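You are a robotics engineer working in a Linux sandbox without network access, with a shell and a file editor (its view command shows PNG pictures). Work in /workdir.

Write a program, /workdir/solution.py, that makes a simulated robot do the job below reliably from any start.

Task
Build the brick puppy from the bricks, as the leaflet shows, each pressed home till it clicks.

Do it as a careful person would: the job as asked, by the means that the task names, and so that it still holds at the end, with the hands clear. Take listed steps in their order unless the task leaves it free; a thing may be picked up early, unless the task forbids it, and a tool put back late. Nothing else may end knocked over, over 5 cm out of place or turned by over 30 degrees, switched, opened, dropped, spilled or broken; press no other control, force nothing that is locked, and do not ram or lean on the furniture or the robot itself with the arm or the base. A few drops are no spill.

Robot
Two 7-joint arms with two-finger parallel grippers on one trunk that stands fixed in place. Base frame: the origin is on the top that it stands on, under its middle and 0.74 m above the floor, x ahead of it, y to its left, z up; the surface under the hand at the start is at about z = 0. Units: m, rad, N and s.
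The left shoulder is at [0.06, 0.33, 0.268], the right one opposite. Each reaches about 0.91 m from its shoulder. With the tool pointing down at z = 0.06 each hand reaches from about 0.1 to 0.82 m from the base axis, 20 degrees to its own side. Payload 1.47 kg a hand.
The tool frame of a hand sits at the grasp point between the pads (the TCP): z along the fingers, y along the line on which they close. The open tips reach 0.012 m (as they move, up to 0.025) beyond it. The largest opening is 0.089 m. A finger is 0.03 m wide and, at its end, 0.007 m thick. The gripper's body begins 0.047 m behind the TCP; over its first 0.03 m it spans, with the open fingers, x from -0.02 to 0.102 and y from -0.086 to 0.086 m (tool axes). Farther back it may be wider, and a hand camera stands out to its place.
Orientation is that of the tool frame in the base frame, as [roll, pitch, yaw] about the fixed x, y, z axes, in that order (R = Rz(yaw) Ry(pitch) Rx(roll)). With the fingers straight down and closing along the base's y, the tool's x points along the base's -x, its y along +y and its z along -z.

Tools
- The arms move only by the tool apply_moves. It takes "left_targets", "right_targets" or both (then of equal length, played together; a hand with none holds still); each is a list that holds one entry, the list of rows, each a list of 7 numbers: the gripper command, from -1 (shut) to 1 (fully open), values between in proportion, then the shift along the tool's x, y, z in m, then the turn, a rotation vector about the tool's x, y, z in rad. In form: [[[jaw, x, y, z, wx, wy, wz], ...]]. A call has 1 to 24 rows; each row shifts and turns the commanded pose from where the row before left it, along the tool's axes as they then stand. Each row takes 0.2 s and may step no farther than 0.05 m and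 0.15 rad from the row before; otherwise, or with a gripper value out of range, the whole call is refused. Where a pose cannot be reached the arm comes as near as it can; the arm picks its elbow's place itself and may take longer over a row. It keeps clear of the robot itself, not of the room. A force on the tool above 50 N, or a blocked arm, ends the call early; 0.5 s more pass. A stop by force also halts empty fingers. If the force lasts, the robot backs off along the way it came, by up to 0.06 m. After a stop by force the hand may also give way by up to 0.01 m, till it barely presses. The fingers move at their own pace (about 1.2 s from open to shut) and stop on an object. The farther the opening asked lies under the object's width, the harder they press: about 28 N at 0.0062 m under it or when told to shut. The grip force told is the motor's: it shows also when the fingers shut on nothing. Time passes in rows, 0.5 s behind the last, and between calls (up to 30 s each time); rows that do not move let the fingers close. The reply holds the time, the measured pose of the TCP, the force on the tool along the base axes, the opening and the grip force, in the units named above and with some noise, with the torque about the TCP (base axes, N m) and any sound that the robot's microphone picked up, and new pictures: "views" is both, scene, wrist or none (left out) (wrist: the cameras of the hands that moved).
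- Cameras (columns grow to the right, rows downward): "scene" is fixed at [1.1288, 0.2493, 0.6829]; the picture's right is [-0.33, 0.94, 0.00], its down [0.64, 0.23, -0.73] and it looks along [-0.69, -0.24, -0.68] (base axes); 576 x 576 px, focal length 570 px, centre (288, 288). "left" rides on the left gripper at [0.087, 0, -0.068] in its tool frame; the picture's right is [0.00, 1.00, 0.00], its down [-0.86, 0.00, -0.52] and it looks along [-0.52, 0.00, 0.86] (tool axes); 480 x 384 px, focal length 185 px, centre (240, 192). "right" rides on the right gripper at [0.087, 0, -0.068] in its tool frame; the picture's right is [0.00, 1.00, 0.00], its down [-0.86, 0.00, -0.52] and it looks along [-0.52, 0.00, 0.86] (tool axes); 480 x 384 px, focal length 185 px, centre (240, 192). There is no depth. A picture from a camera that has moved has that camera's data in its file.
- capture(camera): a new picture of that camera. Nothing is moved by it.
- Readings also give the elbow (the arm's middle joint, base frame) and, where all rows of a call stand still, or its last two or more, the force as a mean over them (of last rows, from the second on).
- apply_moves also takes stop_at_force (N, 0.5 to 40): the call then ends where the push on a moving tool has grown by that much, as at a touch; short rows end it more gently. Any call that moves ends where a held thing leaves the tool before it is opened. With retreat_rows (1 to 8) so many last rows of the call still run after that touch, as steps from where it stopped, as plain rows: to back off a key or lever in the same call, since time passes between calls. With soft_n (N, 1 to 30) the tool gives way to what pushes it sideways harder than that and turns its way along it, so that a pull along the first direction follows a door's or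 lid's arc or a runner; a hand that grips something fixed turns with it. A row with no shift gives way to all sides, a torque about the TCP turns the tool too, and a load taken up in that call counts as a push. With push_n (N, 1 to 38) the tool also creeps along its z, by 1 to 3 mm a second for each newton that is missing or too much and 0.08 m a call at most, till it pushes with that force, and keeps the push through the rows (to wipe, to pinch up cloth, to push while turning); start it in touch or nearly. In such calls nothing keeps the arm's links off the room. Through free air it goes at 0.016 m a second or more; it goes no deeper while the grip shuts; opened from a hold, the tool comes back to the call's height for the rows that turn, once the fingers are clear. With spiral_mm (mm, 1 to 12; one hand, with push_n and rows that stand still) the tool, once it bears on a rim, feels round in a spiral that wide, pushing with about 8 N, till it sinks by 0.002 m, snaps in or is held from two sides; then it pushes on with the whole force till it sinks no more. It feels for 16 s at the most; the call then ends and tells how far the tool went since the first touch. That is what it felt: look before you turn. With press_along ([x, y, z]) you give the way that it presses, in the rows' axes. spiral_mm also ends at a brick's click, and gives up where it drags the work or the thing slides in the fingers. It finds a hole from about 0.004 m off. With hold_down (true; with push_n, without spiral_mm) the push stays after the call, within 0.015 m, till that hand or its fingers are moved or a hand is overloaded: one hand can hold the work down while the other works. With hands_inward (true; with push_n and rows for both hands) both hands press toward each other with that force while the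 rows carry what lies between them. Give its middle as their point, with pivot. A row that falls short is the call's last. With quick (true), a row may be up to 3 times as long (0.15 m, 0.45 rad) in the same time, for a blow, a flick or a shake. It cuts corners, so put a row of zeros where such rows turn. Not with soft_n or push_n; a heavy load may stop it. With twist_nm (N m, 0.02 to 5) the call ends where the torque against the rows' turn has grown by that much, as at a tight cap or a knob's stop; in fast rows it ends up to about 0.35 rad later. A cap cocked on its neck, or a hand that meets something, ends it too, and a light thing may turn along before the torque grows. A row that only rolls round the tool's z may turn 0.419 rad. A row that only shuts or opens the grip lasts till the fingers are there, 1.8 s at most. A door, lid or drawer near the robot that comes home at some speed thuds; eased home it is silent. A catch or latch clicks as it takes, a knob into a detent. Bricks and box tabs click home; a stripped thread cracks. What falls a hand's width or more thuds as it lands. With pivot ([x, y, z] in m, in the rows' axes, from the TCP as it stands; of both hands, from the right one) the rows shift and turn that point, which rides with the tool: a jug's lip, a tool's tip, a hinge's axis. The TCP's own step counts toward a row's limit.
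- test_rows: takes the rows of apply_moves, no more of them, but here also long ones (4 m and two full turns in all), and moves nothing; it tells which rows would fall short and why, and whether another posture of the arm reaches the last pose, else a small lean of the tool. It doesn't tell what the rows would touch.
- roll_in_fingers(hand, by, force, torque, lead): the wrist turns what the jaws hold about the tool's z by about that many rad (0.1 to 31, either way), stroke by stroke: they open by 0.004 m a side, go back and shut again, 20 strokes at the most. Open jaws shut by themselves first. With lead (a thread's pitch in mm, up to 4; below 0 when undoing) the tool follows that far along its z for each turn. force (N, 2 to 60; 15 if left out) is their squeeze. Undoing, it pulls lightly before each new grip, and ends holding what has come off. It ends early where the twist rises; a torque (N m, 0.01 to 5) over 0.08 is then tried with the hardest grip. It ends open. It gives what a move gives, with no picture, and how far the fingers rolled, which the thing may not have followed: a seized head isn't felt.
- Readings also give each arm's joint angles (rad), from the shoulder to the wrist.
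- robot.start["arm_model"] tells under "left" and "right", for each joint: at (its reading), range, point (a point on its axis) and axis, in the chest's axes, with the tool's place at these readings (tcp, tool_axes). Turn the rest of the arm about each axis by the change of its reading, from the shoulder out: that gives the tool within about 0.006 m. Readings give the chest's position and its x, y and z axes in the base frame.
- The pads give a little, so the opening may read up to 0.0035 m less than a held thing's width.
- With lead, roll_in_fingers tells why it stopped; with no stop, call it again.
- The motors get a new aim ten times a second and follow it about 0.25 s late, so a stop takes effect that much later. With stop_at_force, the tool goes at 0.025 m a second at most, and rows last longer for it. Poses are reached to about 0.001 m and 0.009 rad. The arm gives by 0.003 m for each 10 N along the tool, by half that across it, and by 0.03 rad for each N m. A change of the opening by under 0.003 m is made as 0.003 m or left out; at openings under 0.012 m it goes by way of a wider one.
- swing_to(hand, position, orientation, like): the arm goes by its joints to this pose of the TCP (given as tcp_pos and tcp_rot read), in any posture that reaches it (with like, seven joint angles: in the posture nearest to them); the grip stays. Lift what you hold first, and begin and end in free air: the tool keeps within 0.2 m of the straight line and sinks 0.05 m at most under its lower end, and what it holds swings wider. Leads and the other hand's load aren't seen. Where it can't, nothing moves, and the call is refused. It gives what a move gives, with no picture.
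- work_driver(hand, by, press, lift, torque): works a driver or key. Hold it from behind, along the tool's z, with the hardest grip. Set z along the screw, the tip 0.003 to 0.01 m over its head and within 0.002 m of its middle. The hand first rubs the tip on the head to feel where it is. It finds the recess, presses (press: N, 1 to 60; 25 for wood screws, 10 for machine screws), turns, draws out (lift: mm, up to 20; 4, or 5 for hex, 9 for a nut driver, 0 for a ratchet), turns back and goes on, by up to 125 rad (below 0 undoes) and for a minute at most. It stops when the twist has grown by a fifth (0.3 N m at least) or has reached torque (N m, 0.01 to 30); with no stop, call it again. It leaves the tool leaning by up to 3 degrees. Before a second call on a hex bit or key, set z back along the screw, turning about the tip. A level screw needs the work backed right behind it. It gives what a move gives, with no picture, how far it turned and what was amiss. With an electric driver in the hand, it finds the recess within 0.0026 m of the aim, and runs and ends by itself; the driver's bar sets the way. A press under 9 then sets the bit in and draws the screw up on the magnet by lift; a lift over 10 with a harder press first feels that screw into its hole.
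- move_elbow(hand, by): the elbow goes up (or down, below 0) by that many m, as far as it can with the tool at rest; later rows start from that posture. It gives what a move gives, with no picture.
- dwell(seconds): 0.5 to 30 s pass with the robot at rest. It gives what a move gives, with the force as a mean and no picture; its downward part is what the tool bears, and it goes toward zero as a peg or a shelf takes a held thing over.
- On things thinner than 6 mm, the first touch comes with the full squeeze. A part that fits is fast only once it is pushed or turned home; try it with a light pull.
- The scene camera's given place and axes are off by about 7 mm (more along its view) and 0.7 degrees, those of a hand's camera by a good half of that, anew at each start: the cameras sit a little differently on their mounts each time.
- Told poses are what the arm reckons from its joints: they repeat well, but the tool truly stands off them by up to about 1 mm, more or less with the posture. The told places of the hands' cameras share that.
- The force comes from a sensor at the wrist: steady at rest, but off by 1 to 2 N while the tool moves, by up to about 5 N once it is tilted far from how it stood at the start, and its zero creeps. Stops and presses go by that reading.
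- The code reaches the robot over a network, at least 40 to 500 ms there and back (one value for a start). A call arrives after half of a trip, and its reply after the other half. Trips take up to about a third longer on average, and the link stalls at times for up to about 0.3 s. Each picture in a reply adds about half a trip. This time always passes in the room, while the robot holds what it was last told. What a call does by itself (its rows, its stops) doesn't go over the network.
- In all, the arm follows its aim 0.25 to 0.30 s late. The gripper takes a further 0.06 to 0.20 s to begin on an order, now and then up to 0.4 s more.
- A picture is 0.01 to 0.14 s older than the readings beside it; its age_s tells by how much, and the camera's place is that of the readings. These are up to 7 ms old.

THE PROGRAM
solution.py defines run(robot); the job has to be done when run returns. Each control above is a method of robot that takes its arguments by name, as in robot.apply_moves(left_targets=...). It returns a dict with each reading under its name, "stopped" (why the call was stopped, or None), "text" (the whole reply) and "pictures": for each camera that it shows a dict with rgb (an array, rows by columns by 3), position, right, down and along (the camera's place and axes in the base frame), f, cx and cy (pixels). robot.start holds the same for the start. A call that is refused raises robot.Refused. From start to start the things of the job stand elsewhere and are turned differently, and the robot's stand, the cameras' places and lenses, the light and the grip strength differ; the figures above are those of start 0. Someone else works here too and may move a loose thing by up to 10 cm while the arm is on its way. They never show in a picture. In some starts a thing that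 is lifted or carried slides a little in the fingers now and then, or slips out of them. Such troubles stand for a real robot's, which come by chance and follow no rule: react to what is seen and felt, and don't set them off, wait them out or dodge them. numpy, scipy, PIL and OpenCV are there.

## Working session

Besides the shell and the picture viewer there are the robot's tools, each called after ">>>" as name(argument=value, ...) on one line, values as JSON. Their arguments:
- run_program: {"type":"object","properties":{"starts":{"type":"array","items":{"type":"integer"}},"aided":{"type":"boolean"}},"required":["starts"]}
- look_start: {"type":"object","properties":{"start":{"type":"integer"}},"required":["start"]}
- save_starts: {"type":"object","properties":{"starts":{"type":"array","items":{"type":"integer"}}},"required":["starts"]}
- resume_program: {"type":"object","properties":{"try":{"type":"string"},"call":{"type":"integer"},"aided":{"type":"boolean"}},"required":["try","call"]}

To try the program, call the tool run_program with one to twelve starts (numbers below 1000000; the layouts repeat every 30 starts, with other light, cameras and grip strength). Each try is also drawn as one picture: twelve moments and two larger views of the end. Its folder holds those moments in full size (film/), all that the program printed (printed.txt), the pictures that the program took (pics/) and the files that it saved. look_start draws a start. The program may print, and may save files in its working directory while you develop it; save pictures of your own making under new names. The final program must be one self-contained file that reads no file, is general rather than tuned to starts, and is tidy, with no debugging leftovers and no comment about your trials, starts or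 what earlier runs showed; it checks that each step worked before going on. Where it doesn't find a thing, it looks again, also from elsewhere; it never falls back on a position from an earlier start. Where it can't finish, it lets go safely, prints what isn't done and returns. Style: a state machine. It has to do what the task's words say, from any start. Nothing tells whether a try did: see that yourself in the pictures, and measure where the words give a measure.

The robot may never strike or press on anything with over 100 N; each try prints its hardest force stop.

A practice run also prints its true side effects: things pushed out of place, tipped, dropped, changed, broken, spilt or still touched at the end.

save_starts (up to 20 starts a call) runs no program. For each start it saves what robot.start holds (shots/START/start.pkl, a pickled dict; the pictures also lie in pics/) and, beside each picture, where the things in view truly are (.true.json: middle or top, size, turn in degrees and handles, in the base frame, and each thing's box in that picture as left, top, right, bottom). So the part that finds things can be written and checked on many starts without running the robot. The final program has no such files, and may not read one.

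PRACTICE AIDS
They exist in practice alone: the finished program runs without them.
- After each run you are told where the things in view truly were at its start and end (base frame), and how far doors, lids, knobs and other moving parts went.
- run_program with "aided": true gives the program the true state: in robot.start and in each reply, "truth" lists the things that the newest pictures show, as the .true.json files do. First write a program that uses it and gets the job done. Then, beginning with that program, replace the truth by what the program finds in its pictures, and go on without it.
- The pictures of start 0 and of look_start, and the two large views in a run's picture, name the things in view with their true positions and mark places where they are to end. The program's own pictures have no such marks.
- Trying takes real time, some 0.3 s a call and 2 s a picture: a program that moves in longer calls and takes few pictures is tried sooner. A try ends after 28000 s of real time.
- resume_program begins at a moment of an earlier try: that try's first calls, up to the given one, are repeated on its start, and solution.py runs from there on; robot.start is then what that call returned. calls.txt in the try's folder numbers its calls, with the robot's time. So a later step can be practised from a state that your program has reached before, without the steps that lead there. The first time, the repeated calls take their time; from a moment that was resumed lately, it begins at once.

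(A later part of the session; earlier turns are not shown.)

```bash
cd /workdir; cat src/c_room.py
```

```text
# ----------------------------------------------------------------------------------------------
# Pictures, and the room that they show
# ----------------------------------------------------------------------------------------------

TABLE_COLOUR = np.array([0.78, 1.0, 1.17], np.float32)
SHADOWS_DAMPED = np.eye(3) - 0.65 * np.outer(TABLE_COLOUR, TABLE_COLOUR) / (TABLE_COLOUR @ TABLE_COLOUR)
CAMERA_MOUNT = pose((0.0866, 0, -0.0677), rot(1, -0.5437) @ rot(2, QUARTER))
GRIPPER_ROW = 335
CELL = 0.005
GROUND = np.stack(np.meshgrid(np.arange(-0.9, 1.5, CELL), np.arange(-1.3, 1.3, CELL), [0.0],
                              indexing='ij'), axis=-1)[:, :, 0]


def entry(origins, directions, normals, offsets):
    """How far along each ray it enters a convex body (inf where it misses)."""
    rate = directions @ normals.T
    reach = (offsets - origins @ normals.T) / np.where(abs(rate) < 1e-9, 1e-9, rate)
    enters = np.where(rate <= -1e-9, reach, 0).max(-1)
    return np.where(enters < np.where(rate > -1e-9, reach, np.inf).min(-1), enters, np.inf)


def lookup(image, pixels, outside=0.0):
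    """The image at pixel places that may lie between pixels."""
    if not pixels.size:
        return np.zeros(pixels.shape[:-1] + image.shape[2:])
    places = pixels.reshape(-1, pixels.shape[-2], 2).astype(np.float32)
    values = cv2.remap(image.astype(np.float32, copy=False), places, None, cv2.INTER_LINEAR,
                       borderValue=(outside,) * 3)
    return values.reshape(pixels.shape[:-1] + image.shape[2:])


def faintest(light):
    """The least step in colour that counts as an edge, at this brightness."""
    return 0.015 + 0.06 * light


def sureness(response):
    return response ** 2 / (response ** 2 + 1)


def disc(radius):
    return cv2.getStructuringElement(cv2.MORPH_ELLIPSE, (2 * radius + 1,) * 2)


def grown(mask, radius):
    return cv2.dilate(mask.astype(np.uint8), disc(radius)) > 0


def patches(mask, least):
    """The connected parts of a mask that have so many pixels, the largest first."""
    count, labels, stats, _ = cv2.connectedComponentsWithStats(mask.astype(np.uint8))
    areas = stats[:, cv2.CC_STAT_AREA]
    return [labels == i for i in np.argsort(-areas) if i and areas[i] >= least]


def rectangle(points):
    """The smallest rectangle round points on the table: its pose (x along it) and half sizes."""
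    middle, size, degrees = cv2.minAreaRect(points[:, :2].astype(np.float32))
    yaw = np.radians(degrees) + (QUARTER if size[1] > size[0] else 0)
    return flat(*middle, yaw), np.array([max(size), min(size)]) / 2


def robot_balls(arms, margin):
    """Balls that cover all of the robot, with a margin."""
    balls = [arm.balls() for arm in arms]
    for start, end, radius in POLE_RODS + [rod for arm in arms for rod in column_rods(arm.chain.shoulder)]:
        count = int(norm(np.subtract(end, start)) / 0.03) + 2
        balls.append(np.linspace((*start, radius + 0.004), (*end, radius + 0.004), count))
    balls.append(np.linspace((-0.08, 0, 0.075, 0.032), (0.04, 0, 0.075, 0.032), 5))
    return np.vstack(balls) + (0, 0, 0, margin)


class View:
    """A picture, the camera that took it, and where in it the robot is in the way."""

    def __init__(self, picture, camera, trim, balls):
        self.camera, self.f = camera, picture['f']
        self.centre = np.array([picture['cx'], picture['cy']]) - 0.5
        axes = np.column_stack([picture['right'], picture['down'], picture['along']])
        self.told = pose(picture['position'], Rotation.from_matrix(axes).as_matrix())
        self.pose = self.told @ trim
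        self.tool = self.told @ inverse(CAMERA_MOUNT)
        self.shape = picture['rgb'].shape[:2]
        self.clear = ~self._covered(balls)
        self.colour = self._balanced(picture['rgb'].astype(np.float32))
        self.smooth = cv2.GaussianBlur(self.colour, (0, 0), 0.6)
        red, green, blue = np.moveaxis(self.smooth, -1, 0)
        self.blueness = (2 * blue - red - green) / (red + green + 0.2)
        self.table = (self.blueness > 0.1) & (self.blueness < 0.55) & (green > red) & (green > 0.2)
        self.green = green > 1.15 * np.maximum(red, blue) + 0.01
        self.foreign = np.maximum(np.interp(self.blueness, (0, 0.06, 0.2), (1, 0, -1)),
                                  np.interp(green, (0.12, 0.42), (1, -1))).astype(np.float32)

    @property
    def eye(self):
        return self.pose[:3, 3]

    def project(self, points):
        """The pixels at which points are seen; those behind the camera fall far outside."""
        local = (points - self.eye) @ self.pose[:3, :3]
        ahead = local[..., 2:] > 0.005
        return np.where(ahead, local[..., :2] / local[..., 2:].clip(0.005) * self.f + self.centre, -1e4)

    def rays(self, pixels=None):
        """The unit directions in which the pixels look; of the whole picture, if none are given."""
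        if pixels is None:
            pixels = np.stack(np.meshgrid(*map(np.arange, self.shape[::-1])), axis=-1)
        local = np.concatenate([(pixels - self.centre) / self.f, np.ones(pixels.shape[:-1] + (1,))], -1)
        return (local / norm(local)[..., None]) @ self.pose[:3, :3].T

    def on_level(self, pixels=None, height=0.0):
        """The points at this height that the pixels show."""
        rays = self.rays(pixels)
        return self.eye + rays * ((height - self.eye[2]) / rays[..., 2:].clip(max=-0.02))

    def _covered(self, balls):
        towards = balls[:, :3] - self.eye
        distance = norm(towards)
        outside = distance > balls[:, 3] + 0.01
        rims = np.sqrt(1 - (balls[outside, 3] / distance[outside]) ** 2)
        cosines = np.float32(self.rays()[::2, ::2]) @ np.float32(towards / distance[:, None])[outside].T
        covered = grown((cosines > rims).any(-1).repeat(2, 0).repeat(2, 1), 2)
        covered[GRIPPER_ROW:] = True
        return covered

    def _balanced(self, rgb):
        """The picture with its colour cast and brightness evened out by the table's colour."""
        red, green, blue = np.moveaxis(cv2.blur(rgb, (3, 3)), -1, 0) + 1
        bluish = self.clear & (blue > 1.15 * red) & (blue < 2 * red) & (blue > 0.95 * green) & (red > 30)
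        if bluish.sum() < 500:
            return rgb / rgb.mean()
        tint = (blue / red)[bluish]
        return rgb / np.median(rgb[bluish][tint >= np.median(tint)], axis=0) * TABLE_COLOUR


class Room:
    """The table, the walls beside it, the leaflet and whatever else stands on the table."""

    def __init__(self):
        self.table, self.leaflet, self.walls, self.clutter = None, None, [], []

    def on_table(self, points, inset=0.0):
        frame, half = self.table
        return np.all(abs(apply(inverse(frame), points)[..., :2]) < half - inset, axis=-1)

    def unhidden(self, view):
        """The pixels in which neither the robot nor the leaflet nor clutter hides the table."""
        bodies = [(frame, np.vstack([np.eye(3), -np.eye(3)]), np.tile(half, 2))
                  for frame, half in self.clutter]
        if self.leaflet is not None:
            back, up = LEAFLET_TOP / norm(LEAFLET_TOP)
            bodies.append((self.leaflet, np.array([X, -X, Y, Z, -Z, (0, -up, back)]),
                           np.array([LEAFLET_HALF_WIDTH] * 2 + [LEAFLET_DEPTH, LEAFLET_TOP[1], 0, 0])))
        rays, clear = view.rays(), view.clear
        for frame, normals, offsets in bodies:
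            hit = entry(apply(inverse(frame), view.eye), rays @ frame[:3, :3], normals, offsets + 0.006)
            clear = clear & np.isinf(hit)
        return clear

    def _votes(self, views):
        """For each cell of the ground, how many views show it, and how many show table there."""
        shown = tables = 0
        for view in views:
            pixels, clear = view.project(GROUND), self.unhidden(view)
            shown = shown + lookup(clear, pixels)
            tables = tables + lookup(clear & view.table, pixels)
        return shown, tables

    def _find_table(self, shown, tables, share):
        cells = (tables > 0.9) & (tables > share * shown)
        found = patches(cv2.morphologyEx(cells.astype(np.uint8), cv2.MORPH_OPEN, disc(3)), 4000)
        self.table = rectangle(GROUND[found[0]]) if found else None
        return bool(found)

    def _find_leaflet(self, shown, tables):
        """Looks for a long straight edge with table before it and none behind."""
        share = tables / (shown + 0.3)
        inside = self.on_table(GROUND, 0.01)
        before = np.where(inside & (shown > 0.5), share, 0.4)
        behind = np.where(inside, 1 - share, -1)
        best = 0.0
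        for yaw in yaw_of(self.table[0]) + np.radians(np.r_[-25:26, 155:206]):
            corner = flat(0, 0, yaw)
            reach = np.arange(-LEAFLET_HALF_WIDTH - 0.02, LEAFLET_HALF_WIDTH + 0.021, CELL)
            x, y = np.meshgrid(reach, reach, indexing='ij')
            along, back = np.moveaxis(apply(inverse(corner), np.stack([x, y, 0 * x], -1)), -1, 0)[:2]
            under = (abs(along) < LEAFLET_HALF_WIDTH) & (back > 0) & (back < 0.05)
            round_it = (abs(along) < LEAFLET_HALF_WIDTH + 0.02) & (back > -0.02) & (back < 0.02) & ~under
            score = sum(cv2.filter2D(image.astype(np.float32), -1, np.float32(kernel / kernel.sum()))
                        for image, kernel in ((behind, under), (before, round_it)))
            if score.max() > best:
                best, self.leaflet = score.max(), flat(*GROUND.reshape(-1, 3)[score.argmax(), :2], yaw)
        return best > 1.2

    def _centre_leaflet(self, views):
        """Shifts the leaflet along itself to where no view sees the table through its face."""
        count = round(LEAFLET_HALF_WIDTH / CELL)
        steps = np.arange(-count - 16, count + 17) * CELL
        face = apply(self.leaflet, np.outer(steps, X)[:, None] + np.linspace(0.1, 0.9, 20)[:, None] * (0, *LEAFLET_TOP))
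        normal = self.leaflet[:3, :3] @ np.cross(X, (0, *LEAFLET_TOP)) / norm(LEAFLET_TOP)
        through = sum(np.mean(lookup(view.clear & view.table, view.project(face))
                              * ((view.eye - face) @ normal > 0.4 * norm(view.eye - face)), axis=1) for view in views)
        shifts = steps[count:-count]
        costs = np.convolve(through.clip(max=1), np.ones(2 * count + 1), 'valid') + 50 * abs(shifts)
        self.leaflet = self.leaflet @ pose(shifts[costs.argmin()] * X)

    def _find_clutter(self, views):
        """Puts a box round each deep blue thing on the table: none of the job's has that colour."""
        votes = sum(lookup(self.unhidden(view) & (view.blueness > 0.8), view.project(GROUND)) for view in views)
        blue = cv2.morphologyEx(np.uint8((votes > 0.5) & self.on_table(GROUND)), cv2.MORPH_OPEN, disc(1))
        for cells in patches(grown(blue, 5), 400):
            frame, half = rectangle(GROUND[cells])
            self.clutter.append((shifted(frame, 0.03 * Z), np.r_[half, 0.03]))

    def read(self, views):
        """Reads the room from views all round. Tells if the table and the leaflet were found."""
        self.__init__()
        votes = self._votes(views)
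        if not (self._find_table(*votes, 0.25) and self._find_leaflet(*votes)):
            return False
        self._centre_leaflet(views)
        if not self._find_table(*self._votes(views), 0.5):
            return False
        frame, half = self.table
        along, across = frame[:2, 0], frame[:2, 1] * np.sign(frame[:2, 1] @ self.leaflet[:2, 1])
        self.walls = [(normal, normal @ frame[:2, 3] + reach) for normal, reach in
                      ((across, half[1]), (along, half[0] + 0.12), (-along, half[0] + 0.12))]
        self._find_clutter(views)
        return True
```

```bash
cd /workdir; cat src/d_fit.py
```

```text
# ----------------------------------------------------------------------------------------------
# Fitting the parts' edges to pictures
# ----------------------------------------------------------------------------------------------

EDGE_SPACING = 0.002
RIM_POINTS = 16
EDGE_SPREAD = 1.8           # px; wide, since the errors of neighbouring points go together
FINE_REACHES = (3, 3, 2, 2, 1.5, 1.5)
OUTLINE_REACHES = (24, 16, 10, 6, 4)
OUTER, INNER, RIM = range(3)


@cache
def part_edges(part):
    """Points on the part's edges, with their directions and the two faces that meet there."""
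    edges = [(part.corners[sorted(set(a) & set(b))], (i, j))
             for (i, a), (j, b) in combinations(enumerate(part.faces), 2)]
    hollow = part.corners[part.faces[UNDERSIDE]]
    hollow = hollow - WALL * np.sign(hollow)
    edges += [(ends, (UNDERSIDE, UNDERSIDE)) for ends in zip(hollow, np.roll(hollow, 1, axis=0))]
    points, tangents, faces = [], [], []
    for ends, pair in edges:
        if len(ends) == 2:
            count = round(norm(ends[1] - ends[0]) / EDGE_SPACING)
            points.append(np.linspace(*ends, count + 1)[1:-1])
            tangents += [(ends[1] - ends[0]) / count] * (count - 1)
            faces += [pair] * (count - 1)
    return np.vstack(points), np.array(tangents), np.array(faces)


@cache
def part_rims(part):
    """Points along the rims of the part's studs and of the tubes under it, with their directions."""
    axes = rot(2, np.arange(RIM_POINTS) * 2 * np.pi / RIM_POINTS)
    rings = [(stud + STUD_HEIGHT * Z, RIM_RADIUS) for stud in part.studs] + [(tube, TUBE_RADIUS) for tube in part.tubes]
    return (np.vstack([middle + radius * axes[:, :, 0] for middle, radius in rings]),
            np.vstack([radius * axes[:, :, 1] for _, radius in rings]) * 2 * np.pi / RIM_POINTS)


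def facing_edges(part, frame, eye):
    """The edge points that the part turns to the eye, with their directions and kinds."""
    eye = apply(inverse(frame), eye)
    points, tangents, faces = part_edges(part)
    facing = (part.normals @ eye > part.offsets)[faces].sum(1)
    rays = (eye - points) / norm(eye - points)[:, None]
    to_studs = part.studs + 0.001 * Z - points[:, None]
    ahead = np.sum(to_studs * rays[:, None], axis=-1).clip(0)
    seen = (facing > 0) & (norm(to_studs - ahead[..., None] * rays[:, None]) > STUD_RADIUS).all(1)
    rims, turns = part_rims(part)
    open_rims = np.where(rims[:, 2] > 0, eye[2] - part.full_height, -eye[2]) > 0.2 * norm(eye)
    return (apply(frame, np.vstack([points[seen], rims[open_rims]])),
            np.vstack([tangents[seen], turns[open_rims]]) @ frame[:3, :3].T,
            np.r_[np.where(facing[seen] == 1, OUTER, INNER), np.full(open_rims.sum(), RIM)])


def hides(part, frame, eye, points, margin):
    """Which of the points the part, grown by the margin, hides from the eye."""
    eye, points = apply(inverse(frame), eye), apply(inverse(frame), points)
    return entry(eye, points - eye, part.normals, part.offsets + margin) < 1


class Edges:
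    """The edge points that a view shows of some bodies (part, pose), in a frame that they share.

    frame: where that frame is thought to be; clear: the pixels that may be used;
    hiders: other bodies, with their poses in the base frame.
    """

    def __init__(self, view, frame, bodies, clear, hiders=()):
        self.view, self.image, eye = view, view.smooth, apply(inverse(frame), view.eye)
        found = [facing_edges(part, place, eye) for part, place in bodies]
        self.body = np.repeat(np.arange(len(bodies)), [len(points) for points, _, _ in found])
        self.points, self.tangents, self.kind = map(np.concatenate, zip(*found))
        self.keep(lookup(clear, self.pixels(frame)) > 0.99)
        for part, place in hiders:
            self.keep(~hides(part, inverse(frame) @ place, eye, self.points, 0.002))
        for part, place in bodies:
            self.keep(~hides(part, place, eye, self.points, -0.0003))

    def keep(self, which):
        self.points, self.tangents = self.points[which], self.tangents[which]
        self.kind, self.body = self.kind[which], self.body[which]

    def outline(self, mask):
        """The first body's outer edges alone, to be matched with the border of a mask."""
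        other = copy(self)
        other.image = cv2.GaussianBlur(np.float32(mask), (0, 0), 1.2)[..., None].repeat(3, -1)
        other.keep((self.body == 0) & (self.kind == OUTER))
        return other

    def pixels(self, frame):
        return self.view.project(apply(frame, self.points))

    def _responses(self, frame, reach):
        """How clear an edge, or a bright rim, lies across each point, at steps of half a pixel."""
        pixels = self.pixels(frame)
        along = self.view.project(apply(frame, self.points + self.tangents)) - pixels
        lengths = norm(along).clip(1e-6)
        normals = along[:, ::-1] * [1, -1] / lengths[:, None]
        offsets = np.arange(-reach - 2, reach + 2.1, 0.5)
        colours = lookup(self.image, pixels[:, None] + offsets[:, None] * normals[:, None], np.nan)
        light = colours.mean(-1)
        steps = norm((colours[:, 4:-2] - colours[:, 2:-4]) @ SHADOWS_DAMPED)
        ridges = (light[:, 3:-3] - (light[:, :-6] + light[:, 6:]) / 2).clip(0)
        response = np.where(self.kind[:, None] == RIM, ridges, steps) / faintest(light.mean(1, keepdims=True))
        return pixels, normals, lengths, np.nan_to_num(response)

    def match(self, frame, reach):
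        """The nearest clear edge across each point: its pixel, its normal and how sure it is."""
        pixels, normals, _, response = self._responses(frame, reach)
        before, here, after = response[:, :-2], response[:, 1:-1], response[:, 2:]
        offsets = np.arange(-reach, reach + 0.1, 0.5)
        merit = here * (here >= np.maximum(before, after)) * np.exp(-(offsets / reach) ** 2)
        best = np.arange(len(pixels)), merit.argmax(1)
        bend = (2 * here - before - after)[best].clip(1e-6)
        offset = offsets[best[1]] + (0.25 * (after - before)[best] / bend).clip(-0.25, 0.25)
        return pixels + offset[:, None] * normals, normals, sureness(merit[best])

    def support(self, frame):
        """How well the picture bears out each point (0 to 1), and the px of edge that it stands for."""
        targets, normals, sure = self.match(frame, 2)
        miss = np.sum((targets - self.pixels(frame)) * normals, axis=1)
        return sure * np.exp(-(miss / 0.9) ** 2), self._responses(frame, 0)[2]

    def agreement(self, frame, *kinds):
        """The mean support of the points of these kinds."""
        support, lengths = self.support(frame)
        lengths = lengths * np.isin(self.kind, kinds)
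        return support @ lengths / (lengths.sum() + 1)

    def merit(self, frame):
        """The length of edge that the picture bears out, less what chance would give."""
        support, lengths = self.support(frame)
        return (support - np.array([0.4, 0.15, 0.2])[self.kind]) @ lengths


def fit_edges(sightings, place, spreads, reaches=FINE_REACHES, start=0.0):
    """Finds the numbers for which the edges of the sightings lie best on those of their pictures.

    place(numbers) gives a pose for each sighting; the numbers keep near zero, by their spreads.
    """
    spreads = np.asarray(spreads, float)
    numbers = np.zeros(len(spreads)) + start
    for reach in reaches:
        matches = [edges.match(frame, reach) for edges, frame in zip(sightings, place(numbers))]
        targets, normals, sure = map(np.concatenate, zip(*matches))

        def misses(numbers):
            pixels = [edges.pixels(frame) for edges, frame in zip(sightings, place(numbers))]
            return np.sum((np.vstack(pixels) - targets) * normals, axis=1)

        miss = misses(numbers)
        slopes = np.array([misses(numbers + nudge) - miss for nudge in np.diag(0.01 * spreads)]) / 0.01
        step = np.zeros(len(spreads))
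        for _ in range(4):
            weights = sure / (EDGE_SPREAD * (1 + ((miss + step @ slopes) / (0.35 * reach)) ** 2)) ** 2
            step = -np.linalg.solve(slopes * weights @ slopes.T + np.eye(len(spreads)),
                                    slopes * weights @ miss + numbers / spreads)
        numbers = numbers + step * spreads
    return numbers


# ----------------------------------------------------------------------------------------------
# Finding parts without knowing where they are
# ----------------------------------------------------------------------------------------------

# A colour is judged by log(red / green), log(green / blue) and log(red) of the warmest pixels and
# by log(red) of the darkest. Each has a mean and a spread. Glare draws the first three to GLARE.
COLOURS = {
    'white': ((0.06, 0.02, 0.33, -0.3), (0.04, 0.06, 0.2, 0.45)),
    'beige': ((0.15, 0.29, 0.33, -0.6), (0.04, 0.06, 0.2, 0.5)),
    'orange': ((0.75, 0.75, 0.3, -0.6), (0.14, 0.25, 0.2, 0.45)),
    'red': ((1.65, 0.08, 0.05, -0.55), (0.25, 0.07, 0.22, 0.45)),
    'brown': ((0.52, 0.42, -0.7, -1.6), (0.12, 0.15, 0.27, 0.6)),
    'black': ((0.04, 0.06, -1.85, -2.4), (0.05, 0.06, 0.45, 0.45)),
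}
GLARE = np.array([(0.08, -0.02, 0.2), (0.04, 0.04, 0.35)])


def silhouette(view, part, frame):
    pixels = view.project(apply(frame, part.hull))
    mask = np.zeros(view.shape, np.uint8)
    if pixels.min() > -5000:
        cv2.fillConvexPoly(mask, cv2.convexHull(np.int32(pixels * 16)), 1, shift=4)
    return mask > 0


def colour_costs(view, mask):
    """How badly each colour suits the pixels inside the mask."""
    pixels = view.smooth[~grown(~mask, 1)]
    if len(pixels) < 5:
        return dict.fromkeys(COLOURS, 0.0)
    warmth = pixels[:, 0] - pixels[:, 2]
    red, green, blue = np.log(pixels[warmth >= np.percentile(warmth, 60)].mean(0) + 0.05)
    seen = red - green, green - blue, red, np.log(np.percentile(pixels[:, 0], 8) + 0.05)
    costs = []
    for glare in np.arange(0, 1, 0.15):
        colours = np.array(list(COLOURS.values()))
        colours[..., :3] += glare * (GLARE - colours[..., :3])
        misses = (seen - colours[:, 0]) / colours[:, 1]
        costs.append(4 * np.log1p(np.sum(misses ** 2, axis=1) / 6) + 2.5 * glare)
    return dict(zip(COLOURS, np.min(costs, axis=0)))


def share_seen(view, clear, part, frame):
    """The share of a part's edges that lie in the clear pixels of a view."""
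    return lookup(clear, view.project(apply(frame, part_edges(part)[0]))).mean()


class Patch:
    """A square of a level surface, drawn from above as a view shows it.

    evidence: for each pixel, from -1 (bare surface) to 1 (covered by what is looked for).
    """

    def __init__(self, view, evidence, middle, half, cell):
        self.view, self.middle, self.cell = view, middle, cell
        steps = np.arange(-round(half / cell), round(half / cell) + 1) * cell
        pixels = view.project(middle + np.stack(np.meshgrid(steps, steps, [0]), axis=-1)[:, :, 0])
        colours = lookup(view.smooth, pixels)
        down, right = np.gradient(colours @ SHADOWS_DAMPED, axis=(0, 1))
        doubled = np.sum((right + 1j * down) ** 2, axis=-1) / (2 * faintest(colours.mean(-1))) ** 2
        doubled *= (lookup(~grown(~view.clear, 2), pixels) > 0.99) / (1 + abs(doubled))
        self.image = np.float32(np.dstack([lookup(evidence, pixels), doubled.real, doubled.imag]))

    def cast(self, offsets):
        """The cells in which points are seen; both are counted from the middle."""
        eye = self.view.eye - self.middle
        return (eye + (offsets - eye) * eye[2] / (eye[2] - offsets[:, 2:]))[:, :2] / self.cell

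    def scores(self, offsets, edge_weight):
        """Slides the outline of some points over the patch. Gives its scores, and where it is unmoved."""
        cast = self.cast(offsets)
        corner = np.floor(cast.min(0)) - 1
        if np.ptp(cast, axis=0).max() > len(self.image) - 5:
            return np.zeros((1, 1)), corner
        polygon = cv2.approxPolyDP(cv2.convexHull(np.int32((cast - corner) * 16)), 8, True)[:, 0]
        kernel = np.zeros((*np.int32(cast.max(0) - corner + 3)[::-1], 3), np.float32)
        cv2.fillConvexPoly(kernel, polygon, (1, 0, 0), shift=4)
        for a, b in zip(polygon, np.roll(polygon, 1, axis=0)):
            doubled = -edge_weight * np.exp(2j * np.arctan2(*(b - a)[::-1]))
            cv2.line(kernel, a.tolist(), b.tolist(), (0.5, doubled.real, doubled.imag), shift=4)
        return cv2.matchTemplate(self.image, kernel, cv2.TM_CCORR), corner + len(self.image) // 2

    def best_places(self, part, edge_weight, turn):
        """The scores and poses of the upright part at the yaws that suit it best."""
        tries, scale = [], self.cell * (1 - part.middle[2] / self.view.eye[2])
        for yaw in np.arange(0, part.period - 0.01, turn):
            scores, unmoved = self.scores(part.hull @ rot(2, -yaw), edge_weight)
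            _, score, _, at = cv2.minMaxLoc(scores)
            tries.append((score, flat(*self.middle[:2] + (at - unmoved) * scale, yaw)))
        scores = np.array([score for score, _ in tries])
        peaks = (scores >= np.roll(scores, 1)) & (scores >= np.roll(scores, -1)) & (scores > 0)
        return [tries[i] for i in np.argsort(-scores) if peaks[i]][:4]


@dataclass(eq=False)
class Fit:
    """A part fitted to a picture, or to several."""
    part: Part
    pose: np.ndarray
    merit: float
    outer: float            # the support of its outline
    mask: np.ndarray = None


def has_colour(view, fit):
    costs = colour_costs(view, fit.mask)
    return costs[fit.part.colour] < min(costs.values()) + 5


def area_merit(view, evidence, mask, frame):
    """The evidence inside a part's outline, in the units of the merit of edges."""
    return evidence[mask].sum() * norm(frame[:3, 3] - view.eye) / view.f / 0.01


def fit_upright(view, part, frame, evidence, clear):
    """Fits a part that stands on the table near this pose."""
    edges = Edges(view, frame, [(part, np.eye(4))], clear)
    frame = frame @ flat(*fit_edges([edges], lambda x: [frame @ flat(*x)], (0.004, 0.004, 0.15), (3, 2, 2, 1.5)))
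    mask = silhouette(view, part, frame)
    return Fit(part, frame, edges.merit(frame) + area_merit(view, evidence, mask, frame),
               edges.agreement(frame, OUTER), mask)


def fit_blob(view, evidence, clear, blob, parts):
    """For each of these parts that may explain the blob, its best fit."""
    ground = view.on_level(np.argwhere(blob)[:, ::-1], 0.008)
    middle = ground.mean(0) - 0.008 * Z
    patch = Patch(view, np.where(grown(blob, 4), evidence, evidence.clip(max=0)), middle,
                  min(norm(ground - middle).max(), 0.08) + 0.055, 0.002)
    shapes = {part.shape: part for part in parts}
    places = {shape: patch.best_places(part, 2.5, np.radians(10)) for shape, part in shapes.items()}
    top = max((score for found in places.values() for score, _ in found), default=0)
    fits = {shape: [fit_upright(view, shapes[shape], frame, evidence, clear)
                    for score, frame in found if score > 0.7 * top] for shape, found in places.items()}
    return [replace(max(fits[part.shape], key=lambda fit: fit.merit), part=part)
            for part in parts if fits[part.shape]]


# ----------------------------------------------------------------------------------------------
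# Finding a part that lies anyhow
# ----------------------------------------------------------------------------------------------

UPRIGHT_SPREADS = np.array([0.003, 0.003, 0.0003, 0.003, 0.003, 0.1])
ANYHOW_SPREADS = np.array([0.005, 0.005, 0.005, 0.2, 0.2, 0.2])
INSPECTED = 0.11            # how far from its middle a place is inspected


def likeness(view, colour):
    """For each pixel, from 0 to 1, how well it suits a thing of this colour, lit or shaded."""
    red, green, blue = np.moveaxis(np.log(view.smooth + 0.05), -1, 0)
    (redder, greener, bright, _), spreads = COLOURS[colour]
    paint = np.exp(bright - np.cumsum([0, redder, greener])) - 0.05
    misses = []
    for light, glare in product((0.3, 0.55, 1.0), (0, 0.1)):
        r, g, b = np.log(light * paint * TABLE_COLOUR ** (0.3 - 0.3 * light) + glare + 0.05)
        misses.append(((red - green - r + g) / (spreads[0] + 0.06)) ** 2 + ((red - r) / 0.4) ** 2
                      + ((green - blue - g + b) / (spreads[1] + 0.04)) ** 2)
    return np.interp(np.min(misses, axis=0), (2, 5), (1, 0))


def lattice(halves, step):
    """Points at even steps in a box round the origin."""
    steps = [np.arange(-round(half / step), round(half / step) + 1) * step for half in halves]
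    return np.stack(np.meshgrid(*steps, indexing='ij'), axis=-1)


def all_turns(part):
    """Rotations that cover, about 0.3 rad apart, all the ways in which the part can be turned."""
    count = np.arange(150)[:, None]
    bearing, tilt = 2.4 * count, np.arccos(1 - 2 * count / count.max())
    spins = np.arange(0, part.period - 0.01, QUARTER / 5)
    return (rot(2, bearing) @ rot(1, tilt) @ rot(2, spins - bearing)).reshape(-1, 3, 3)


def resting_cost(part, frame):
    """Grows where the part would be sunk in the table, or float between it and the plate's top."""
    low = apply(frame, part.hull)[:, 2].min()
    return np.interp(low, (-0.006, -0.0015, 0.0015, 0.0035, 0.0055), (300, 0, 0, 100, 0))


class Inspection:
    """Views of a place from several sides, searched for a part of some colour.

    tops: the pixels of each view that show the table top, or what lies on it.
    """

    def __init__(self, views, tops, colour):
        self.views, self.colour, self.bodies = views, colour, []
        self.likenesses = [{name: top * likeness(view, name) for name in COLOURS} for view, top in zip(views, tops)]
        self.evidences = [top * np.where(view.green, -1, np.minimum(view.foreign, likenesses[colour]))
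                          for view, top, likenesses in zip(views, tops, self.likenesses)]

    def pass_over(self, part, frame):
        """Where this body is seen, only a colour other than its own speaks for the part looked for."""
        for view, evidence, likenesses in zip(self.views, self.evidences, self.likenesses):
            mask = grown(silhouette(view, part, frame), 1)
            evidence[mask] = (likenesses[self.colour] - likenesses[part.colour])[mask].clip(0)

    def explain(self, part, frame):
        """Adds a known body; the lower ones come first."""
        self.bodies.append((part, frame))
        if part is not BASE:
            self.pass_over(part, frame)

    def fit(self, part, frame, spreads, reaches=FINE_REACHES):
        """Fits the part to all views at once; each may be a little off."""
        middle = frame @ pose(part.middle)
        sightings = [Edges(view, middle, [(part, pose(-part.middle))], view.clear, self.bodies) for view in self.views]

        def place(x):
            return [shifted(middle @ twist(x[:6]), np.r_[own, 0]) for own in x[6:].reshape(-1, 2)]

        numbers = fit_edges(sightings, place, np.r_[spreads, np.full(2 * len(sightings), 0.0005)], reaches)
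        frame = middle @ twist(numbers[:6]) @ pose(-part.middle)
        merit, outers = -resting_cost(part, frame), []
        for edges, evidence, moved in zip(sightings, self.evidences, place(numbers)):
            merit += edges.merit(moved) + area_merit(edges.view, evidence, silhouette(edges.view, part, frame), frame)
            if np.sum(edges.kind == OUTER) > 25:
                outers.append(edges.agreement(moved, OUTER))
        return Fit(part, frame, merit, np.mean(outers) * (len(outers) > 1) if outers else 0.0)

    def has_colour(self, fit):
        costs = [colour_costs(view, view.clear & silhouette(view, fit.part, fit.pose)) for view in self.views]
        return np.median([cost[fit.part.colour] - min(cost.values()) for cost in costs]) < 3

    def _densest(self, part, near, top):
        """The point, up to that height, that the views agree most to lie inside the part."""
        points = near * [1, 1, 0] + top / 2 * Z + lattice((INSPECTED, INSPECTED, top / 2), 0.004)
        votes = np.sort([lookup(evidence, view.project(points))
                         for view, evidence in zip(self.views, self.evidences)], axis=0)
        density = gaussian_filter(votes[:-1].mean(0).clip(0), 2, mode='constant')
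        return points.reshape(-1, 3)[density.argmax()] if density.max() > 0.08 else None

    def search(self, part, near, top):
        """The best fit of the part, turned anyhow, near the point and up to that height; or None."""
        middle = self._densest(part, near, top)
        if middle is None:
            return None
        patches = [Patch(view, evidence, middle, 0.085, 0.002) for view, evidence in zip(self.views, self.evidences)]
        shifts = lattice([0.016] * 3, 0.002).reshape(-1, 3)
        casts, tries = [patch.cast(shifts) for patch in patches], []
        for turn in all_turns(part):
            offsets = (part.hull - part.middle) @ turn.T
            total = -1e3 * (middle[2] + shifts[:, 2] + offsets[:, 2].min() < -0.003)
            for patch, cast in zip(patches, casts):
                scores, unmoved = patch.scores(offsets, 2.5)
                total += lookup(scores, cast + unmoved)
            tries.append((total.max(), pose(middle + shifts[total.argmax()], turn) @ pose(-part.middle)))
        starts = []
        for _, frame in sorted(tries, key=lambda pair: -pair[0])[:200]:
            if len(starts) < 20 and all(np.trace(start[:3, :3].T @ twin[:3, :3]) < 2.8
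                                        for twin in part.alike(frame) for start in starts):
                starts.append(frame)
        fits = sorted((self.fit(part, frame, ANYHOW_SPREADS, (8, 6, 4, 3)) for frame in starts),
                      key=lambda fit: -fit.merit)
        flipped = [fits[0].pose @ pose(part.middle, rot(axis, np.pi)) @ pose(-part.middle) for axis in range(3)]
        return max((self.fit(part, frame, ANYHOW_SPREADS, (8, 6, 4) + FINE_REACHES)
                    for frame in [fit.pose for fit in fits[:5]] + flipped), key=lambda fit: fit.merit)
```

```bash
cd /workdir/dev; cat build.sh; echo ------; cat mock.py; echo ------; cat trace.py; echo -----; cat tl.py; echo -----; cat frames.py; echo ----; cat data.py; echo ----; cat t_leaf.py
```

```text
#!/bin/bash
# build.sh final | dev | truth
cd /workdir
case $1 in
 final) cat src/*.py > solution.py;;
 dev) cat src/*.py dev/trace.py dev/wrap.py > solution.py;;
 drops) cat src/*.py dev/trace.py dev/inject.py dev/wrap.py > solution.py;;
 truth) cat src/*.py dev/truthworld.py dev/trace.py dev/wrap.py > solution.py;;
esac
python -m py_compile solution.py && wc -l solution.py
------
"""A kinematic stand-in for the robot, to exercise the planner and the state machine."""
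from data import *
import time
S=load_src()
notes=[]
S.note=lambda *a: notes.append(' '.join(map(str,a))); S._time=time
import traceback; S._traceback=traceback
exec(open('/workdir/dev/trace.py').read(),S.__dict__); S._BIAS=False
TABLES=pickle.load(open('/workdir/dev/tables.pkl','rb'))
R=S.Rotation
class Mock:
    class Refused(Exception): pass
    def __init__(s,i):
        s.start=shot(i%40 if i<40 else i%30); s.count=0; s.swings=0; s.path=0
        s.ch={h:S.Chain(h,s.start['arm_model'][h]['range']) for h in ('left','right')}
        s.q={h:np.array(s.start[h+'_joint angles']) for h in s.ch}; s.w={h:0.0888 for h in s.ch}; s.held={h:None for h in s.ch}
        s.things=[[getattr(S,NAMES[t['name']]),S.flat(*t['centre'][:2],np.radians(t['yaw']))] for t in layout(i) if t['name'] in NAMES]; s.heard=''; s.qlog=[]
        f,h,L=TABLES[i%30]; rng=np.random.default_rng(i); plate=[t for t in s.things if t[0] is S.BASE][0]
        if i>=40: s.things=[plate]
        for part in S.PARTS:
            while sum(t[0] is part for t in s.things)<sum(st.part is part for st in S.LEAFLET_STEPS):
                p=np.r_[rng.uniform(-0.06,0.86),rng.uniform(-0.7,0.74),0]; d=[S.norm(p[:2]-(0.06,y)) for y in (.33,-.33)]
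                if (abs(S.apply(S.inverse(f),p)[:2])<(0.65,0.39)).all() and 0.11<min(d)<0.85 and S.norm(p)>0.095 and S.leaflet_gap(p,L)>0.04 and S.apply(S.inverse(L),p)[1]<0 and S.box_gap(p,*S.BASE.box(plate[1]))>0.04 and all(S.norm(p-t[1][:3,3])>0.06 for t in s.things) and S.norm(p-plate[1][:3,3])<0.5 and (p[0]>0.05 or S.norm(p)>0.15):
                    s.things.append([part,S.flat(p[0],p[1],rng.uniform(-3.14,3.14))])
    def ik(s,h,T):
        q=s.q[h].copy()
        for _ in range(6):
            F=s.ch[h].tool(q); e=np.r_[T[:3,3]-F[:3,3],F[:3,:3]@S.turn_between(F,T)]
            if np.linalg.norm(e)<1e-5: break
            J=[]
            for k in range(7):
                G=s.ch[h].tool(q+1e-5*np.eye(7)[k]); J.append(np.r_[G[:3,3]-F[:3,3],F[:3,:3]@S.turn_between(F,G)]/1e-5)
            J=np.array(J).T; q=q+J.T@np.linalg.solve(J@J.T+1e-6*np.eye(6),e)
            q=q.clip(*s.ch[h].limits.T)
        s.q[h]=q
    def reply(s,stopped=None):
        r={'stopped':stopped,'text':s.heard,'pictures':{'left':1,'right':1}}; s.heard=''; s.count+=1
        for h in s.ch:
            T=s.ch[h].tool(s.q[h])
            if s.held[h]: s.held[h][0][1]=T@s.held[h][1]
            r.update({h+'_tcp_pos':T[:3,3],h+'_tcp_rot':R.from_matrix(T[:3,:3]).as_euler('xyz'),h+'_joint angles':s.q[h],h+'_ft_force':[0,0,0],h+'_ft_torque':[0,0,0],h+'_grip_width':s.w[h]})
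        return r
    def move_elbow(s,hand,by): return s.reply()
    def swing_to(s,hand,position,orientation,like):
        s.swings+=1; s.q[hand]=np.array(like); return s.reply()
    def apply_moves(s,views,stop_at_force=None,push_n=None,soft_n=None,**kw):
        h=list(kw)[0].split('_')[0]; rows=np.array(kw[h+'_targets'][0]); T=s.ch[h].tool(s.q[h])
        assert len(rows)<=24 and S.norm(rows[:,1:4]).max()<=0.05 and S.norm(rows[:,4:]).max()<=0.15, rows
        want=(rows[0,0]+1)/2*0.0888
        if s.held[h]:
            if want>s.w[h]:
                t=s.held[h][0]; s.held[h]=None; s.w[h]=want
                if S.box_gap(t[1][:3,3]*[1,1,0],*S.BASE.box([f for p,f in s.things if p is S.BASE][0]))>0.01: t[1]=S.flat(*t[1][:2,3],S.yaw_of(t[1]))
        elif want==0:
            tip=S.apply(T,(0,0,0.02)); t=min(s.things[1:] if s.things[0][0] is S.BASE else [t for t in s.things if t[0] is not S.BASE],key=lambda t:S.norm(t[1][:3,3]-tip))
            if S.norm(t[1][:3,3]-tip)<0.03: s.held[h]=(t,S.inverse(T)@t[1]); s.w[h]=np.ptp(S.apply(t[1],t[0].corners)@T[:3,1])
            else: s.w[h]=0
        else: s.w[h]=want
        if not stop_at_force and len(rows)==3 and 0.0029<rows[:,3].sum()<0.0031 and sys._getframe(4).f_code.co_name=='push':
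            s.heard='heard: click'
        if sys._getframe(4).f_code.co_name=='drag_plate' and S.norm(rows[0,1:3])>0.002:
            for t in s.things:
                if t[0] is S.BASE or t[1][2,3]>0.004: t[1]=S.shifted(t[1],T[:3,:3]@rows[:,1:4].sum(0))
            print('drag',T[:3,:3]@rows[:,1:4].sum(0))
        for k,row in enumerate(rows):
            T=T@S.twist(row[1:])
            if stop_at_force==3 and k==6: s.ik(h,T); return s.reply('stopped')
        s.ik(h,T); return s.reply()
class MockWorld(S.World):
    def look(self,arm):
        m=arm.robot; v=type('V',(),{})(); arm.picture(); v.tool=arm.tool; m.pics=getattr(m,'pics',0)+1
        v.truth=[(p,f.copy(),{'tilt':0}) for p,f in m.things]; return v
    def survey(self,views):
        f,h,L=TABLES[self.arms[0].robot.layout]; r=self.room
        back=f[:2,1]@f[:2,3]+h[1]; h=np.array([0.7,0.44]); r.table=(f,h); r.leaflet=L
        r.walls=[(f[:2,1],back-0.005),(f[:2,0],f[:2,0]@f[:2,3]+0.82),(-f[:2,0],-f[:2,0]@f[:2,3]+0.82)]
        self.scan(views[0]); return True
    def scan(self,view):
        self.find_plate(view); self.pieces=[S.Piece(p,S.shifted(f,-f[2,3]*S.Z),.1,True,False,{p:0}) for p,f,t in view.truth if p is not S.BASE and f[2,3]<0.004]
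    def find_plate(self,view,hiders=()):
        f=[f for p,f,t in view.truth if p is S.BASE][0]; self.plate,self.plate_doubt=f,.1; return f
    def inspect(self,views,part,near): self.scan(views[0])
    def calibrate(self,hand,views,piece=None):
        if len(views)<2: return False
        if piece or len(views)<4: print('  cal',hand,len(views),piece and piece.part.name)
        self.trims[hand]=np.eye(4); return True
    def gripped(self,view,piece,frame): return S.inverse(view.tool)@self.held(view,piece.part,S.inverse(view.tool)@frame)
    def held(self,view,part,grip):
        g=view.tool@grip; near=[f for p,f,t in view.truth if p is part and S.norm(f[:3,3]-g[:3,3])<.02]
        return min(part.alike(near[0]),key=lambda f:S.norm(S.turn_between(f,g))) if near else None
    def confirm(self,view,step): return True
S.World=MockWorld
if __name__=='__main__':
    for i in map(int,sys.argv[1:]):
        notes.clear(); m=Mock(i); m.layout=i%30; t=time.time()
        job=S.Job(m); job.run()
        st=[n for n in notes if n.startswith('STATE')]
        print(i,'built',len(job.world.built),'calls',m.count,'swings',m.swings,'pics',m.pics,'cal',list(job.world.trims),'approaches',sum('APPROACH' in n for n in st),[n.split(' cpu')[0][12:]+n[-5:] for n in st if 'RELAY' in n],'%.0f s'%(time.time()-t),flush=True)
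        open(f'/tmp/mock{i}.txt','w').write('\n'.join(notes))
------

# ---- development: state trace ----
_SEATS = []


def _enter(self, state):
    n = len(self.world.built)
    note('STATE', state.name, n, LEAFLET_STEPS[n].part.name if n < 14 else '', 'cpu %.0f' % _time.process_time(),
         ('RELAY lean %.2f' % self.plan.lean) if state is State.GRASP and self.plan.stopover else '')
    if state is State.CHECK and self.holding and _BIAS:
        goal = self.measure()
        if goal is not None:
            note('BIAS', n, self.arm.hand, ((inverse(self.arm.tool) @ goal)[:3, 3] * 1000).round(2), (turn_between(self.arm.tool, goal) * 1000).round(0))
    if state is State.PRESS:
        _SEATS.append(n)
        note('GOAL', n, self.seatings, self.goal[:3, 3], 'yaw %.4f' % yaw_of(self.goal))
    try:
        return getattr(self, state.name.lower())()
    except (self.robot.Refused, ArithmeticError, ValueError, cv2.error) as error:
        print(_traceback.format_exc()[-700:])
        if state is State.FINISH:
            return self.report()
        return self.setback(f'{state.name} failed ({error})', State.RECOVER if self.world.room.walls else state)


def _setback(self, trouble, then=State.RECOVER, _old=Job.setback):
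    note('SETBACK', trouble)
    print('#%d [%d] %s' % (self.robot.count, len(self.world.built), trouble))
    return _old(self, trouble, then)


def _report(self, _old=Job.report):
    print('presses', ''.join(str(min(9, _SEATS.count(n))) for n in range(14)))
    return _old(self)


def _wrapped(name, show):
    old = getattr(World, name)

    def method(self, *a):
        result = old(self, *a)
        note('SAW', name, show(self, result, *a))
        return result
    setattr(World, name, method)


_wrapped('held', lambda w, r, view, part, grip: None if r is None else ((inverse(view.tool) @ r - grip)[:3, 3] * 1000).round(2))
_wrapped('gripped', lambda w, r, *a: None if r is None else (r[:3, 3] * 1000).round(1))
_wrapped('find_plate', lambda w, r, *a: None if r is None else (r[:3, 3], round(yaw_of(r), 4)))
_wrapped('confirm', lambda w, r, *a: r)
_wrapped('calibrate', lambda w, r, hand, views, piece=None: (r, len(views), piece and piece.part.name, r and (w.trims[hand][:3, 3] * 1000).round(1)))
_wrapped('scan', lambda w, r, view: [(p.part.name, *p.pose[:2, 3].round(3).tolist(), round(float(tilt_of(p.pose)), 1)) for p in w.pieces if p.fresh])
_BIAS = True
Job.enter, Job.setback, Job.report = _enter, _setback, _report


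def _inspect(self, views, part, near, _old=World.inspect):
    _old(self, views, part, near)
    s, robot = self.stray, self.arms[0].robot
    odd = [(t['name'], t['centre'], t['yaw'], t['tilt']) for t in (getattr(robot, 'last', {}).get('truth') or [])
           if 'leaflet' not in t['name'] and t.get('tilt', 0) > 3]
    note('INSPECTED', len(views), part.name, near.round(3), 'stray', s and (apply(s.pose, s.part.full_height / 2 * Z).round(3), round(np.degrees(yaw_of(s.pose))), round(np.degrees(tilt_of(s.pose)))), 'true', odd)


World.inspect = _inspect
-----
"""tl.py run from to : compact timeline."""
import sys,re,glob
run,a,b=sys.argv[1],int(sys.argv[2]),int(sys.argv[3]); call=0; out=''
AB={'CHOOSE':'','APPROACH':'A','GRASP':'G','SET_DOWN':'D','RECOVER':'R','INSPECT':'I','SEARCH':'s','CARRY':'C','ALIGN':'L','PRESS':'P','PRESS_TOP':'T','CHECK':'K','CALIBRATE':'cal'}
for l in open(glob.glob('/workdir/runs/'+run+'*')[0]+'/notes.txt'):
    m=re.match(r'  #(\d+)',l)
    if m: call=int(m.group(1))
    if not a<=call<=b: continue
    if l.startswith('STATE'):
        s=l.split()[1]; out+=AB.get(s,s)+(l.split()[-1] if 'RELAY' in l else '')
    elif 'REFUSED' in l: out+='!'
    elif 'thud' in l or 'pop' in l: out+='*thud*' if 'thud' in l else '*pop*'
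    elif l.startswith('DROP'): out+='\n#%d '%call+l.strip()+' '
    elif l.startswith('SETBACK'): out+='('+' '.join(l.split()[-3:])+')'
    elif l.startswith('INSPECTED'):
        l=re.sub(r"array|two-by-|[\[\]\(\)',]| brick",'',l.strip()); l=re.sub(r'\s+',' ',l).replace('0.','.')
        out+='\n  #%d %s '%(call,l[10:].replace('stray None','-'))
print(out)
-----
"""All wrist pictures of a recorded run, with the job's state and the truth."""
from data import *
from types import SimpleNamespace as NS
def frames_of(run):
    log=load_log(run); start=log[0][2]; last=start; state=('START',0); out=[]; call=0
    for name,kw,r in log:
        if name=='note':
            if kw.startswith('STATE'): state=(kw.split()[1],int(kw.split()[2]))
            continue
        if name!='start': call+=1
        if not isinstance(r,dict): continue
        if 'left_tcp_pos' in r: last=r
        for cam,p in r['pictures'].items():
            if cam=='scene': continue
            out.append(NS(run=run,cam=cam,pic=p,truth=r.get('truth'),reading=last,state=state[0],n=state[1],call=call,start=start,file=p['file']))
    return out
class FakeRobot:
    def __init__(s,start): s.start=start
def arms_of(S,fr):
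    arms=[S.Arm(FakeRobot(fr.start),h) for h in ('left','right')]
    for a in arms: a._read(fr.reading)
    return arms
def view_of(S,fr,trim=np.eye(4)):
    v=S.View(fr.pic,fr.cam,trim,S.robot_balls(arms_of(S,fr),.009 if np.allclose(trim,np.eye(4)) else .002)); v.rgb=fr.pic['rgb']; v.fr=fr
    return v
def things(S,fr):
    out=[]
    for t in fr.truth or []:
        if t['name'] in NAMES:
            part=getattr(S,NAMES[t['name']]); c=t['centre']
            out.append((part,S.flat(c[0],c[1],np.radians(t['yaw']),c[2]-part.full_height/2),t))
    return out
----
"""Loading of saved starts and recorded runs."""
import pickle, glob, json, os, re, sys
import numpy as np, cv2
np.set_printoptions(precision=4, suppress=True, linewidth=170)
NAMES = {'green base plate':'BASE','white two-by-two brick':'WHITE','orange two-by-two brick':'ORANGE','brown two-by-three brick':'BROWN3','brown two-by-two brick':'BROWN2',
 'white two-by-two sloped brick':'TAIL','red two-by-two building plate':'COLLAR','brown two-by-four brick':'BROWN4','black two-by-four brick':'BLACK4','beige two-by-two sloped brick':'SNOUT','brown two-by-two building tile':'TILE'}
def shot(i): return pickle.load(open(f'/workdir/shots/{i}/start.pkl','rb'))
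def layout(i):
    "true things of a layout"
    th={}
    for n in (i%30,i%30+30):
        for c in ['scene','left','right']:
            f=f'/workdir/shots/{n}/pics/000_{c}.true.json'
            if os.path.exists(f):
                for t in json.load(open(f))['things']:
                    if all(np.linalg.norm(np.subtract(t['centre'],k[1]))>0.01 for k in th): th[(t['name'],tuple(t['centre']))]=t
    return list(th.values())
class Pic(dict):
    def __missing__(s,k):
        if k!='rgb': raise KeyError(k)
        return cv2.imread(s['file'])[...,::-1].copy()
def load_log(run):
    "list of (name, kwargs, reply) with the pictures put back"
    d=run if os.path.isdir(run) else glob.glob(f'/workdir/runs/{run}*')[0]
    log=pickle.load(open(d+'/log.pkl','rb'))
    files={c:sorted(glob.glob(f'{d}/pics/*_{c}.png'),key=lambda f:int(os.path.basename(f).split('_')[0])) for c in ('scene','left','right')}
    for name,kw,r in log:
        if isinstance(r,dict):
            for c,p in list(r['pictures'].items()):
                r['pictures'][c]=Pic(p,file=files[c].pop(0))
    return log
def load_src(*parts):
    import types
    m=types.ModuleType('sol'); sys.modules['sol']=m
    for f in sorted(glob.glob('/workdir/src/*.py')):
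        if not parts or os.path.basename(f)[0] in parts: exec(compile(open(f).read(),f,'exec'),m.__dict__)
    return m
----
from frames import *
import time
S=load_src('a','b','c')
runs=[d for d in sorted(glob.glob('/workdir/runs/01[5-8]*')+glob.glob('/workdir/runs/02[4-9]*')) if os.path.exists(d+'/log.pkl')]
for d in (runs[int(sys.argv[1])::2] if len(sys.argv)<3 else [d for d in runs if d.split('start')[1] in sys.argv[1:]]):
    F=frames_of(d); sv=[f for f in F if f.state=='SURVEY']
    if len(sv)<2: continue
    room=S.Room(); V=[view_of(S,f) for f in sv]; t=time.time(); ok=room.read(V)
    i=int(d.split('start')[1]); L=[t for t in layout(i) if t['name']=='leaflet'][0]
    Lt=S.flat(*L['centre'][:2],np.radians(L['yaw']))@S.pose((0,-0.0965,0)); E=S.inverse(Lt)@room.leaflet
    sh=min(S.leaflet_gap(S.SHOULDER*[1,m,1],Lt) for m in (1,-1))
    print('%s %+.0f'%(i,E[0,3]*1000),end=' | ',flush=True)
```

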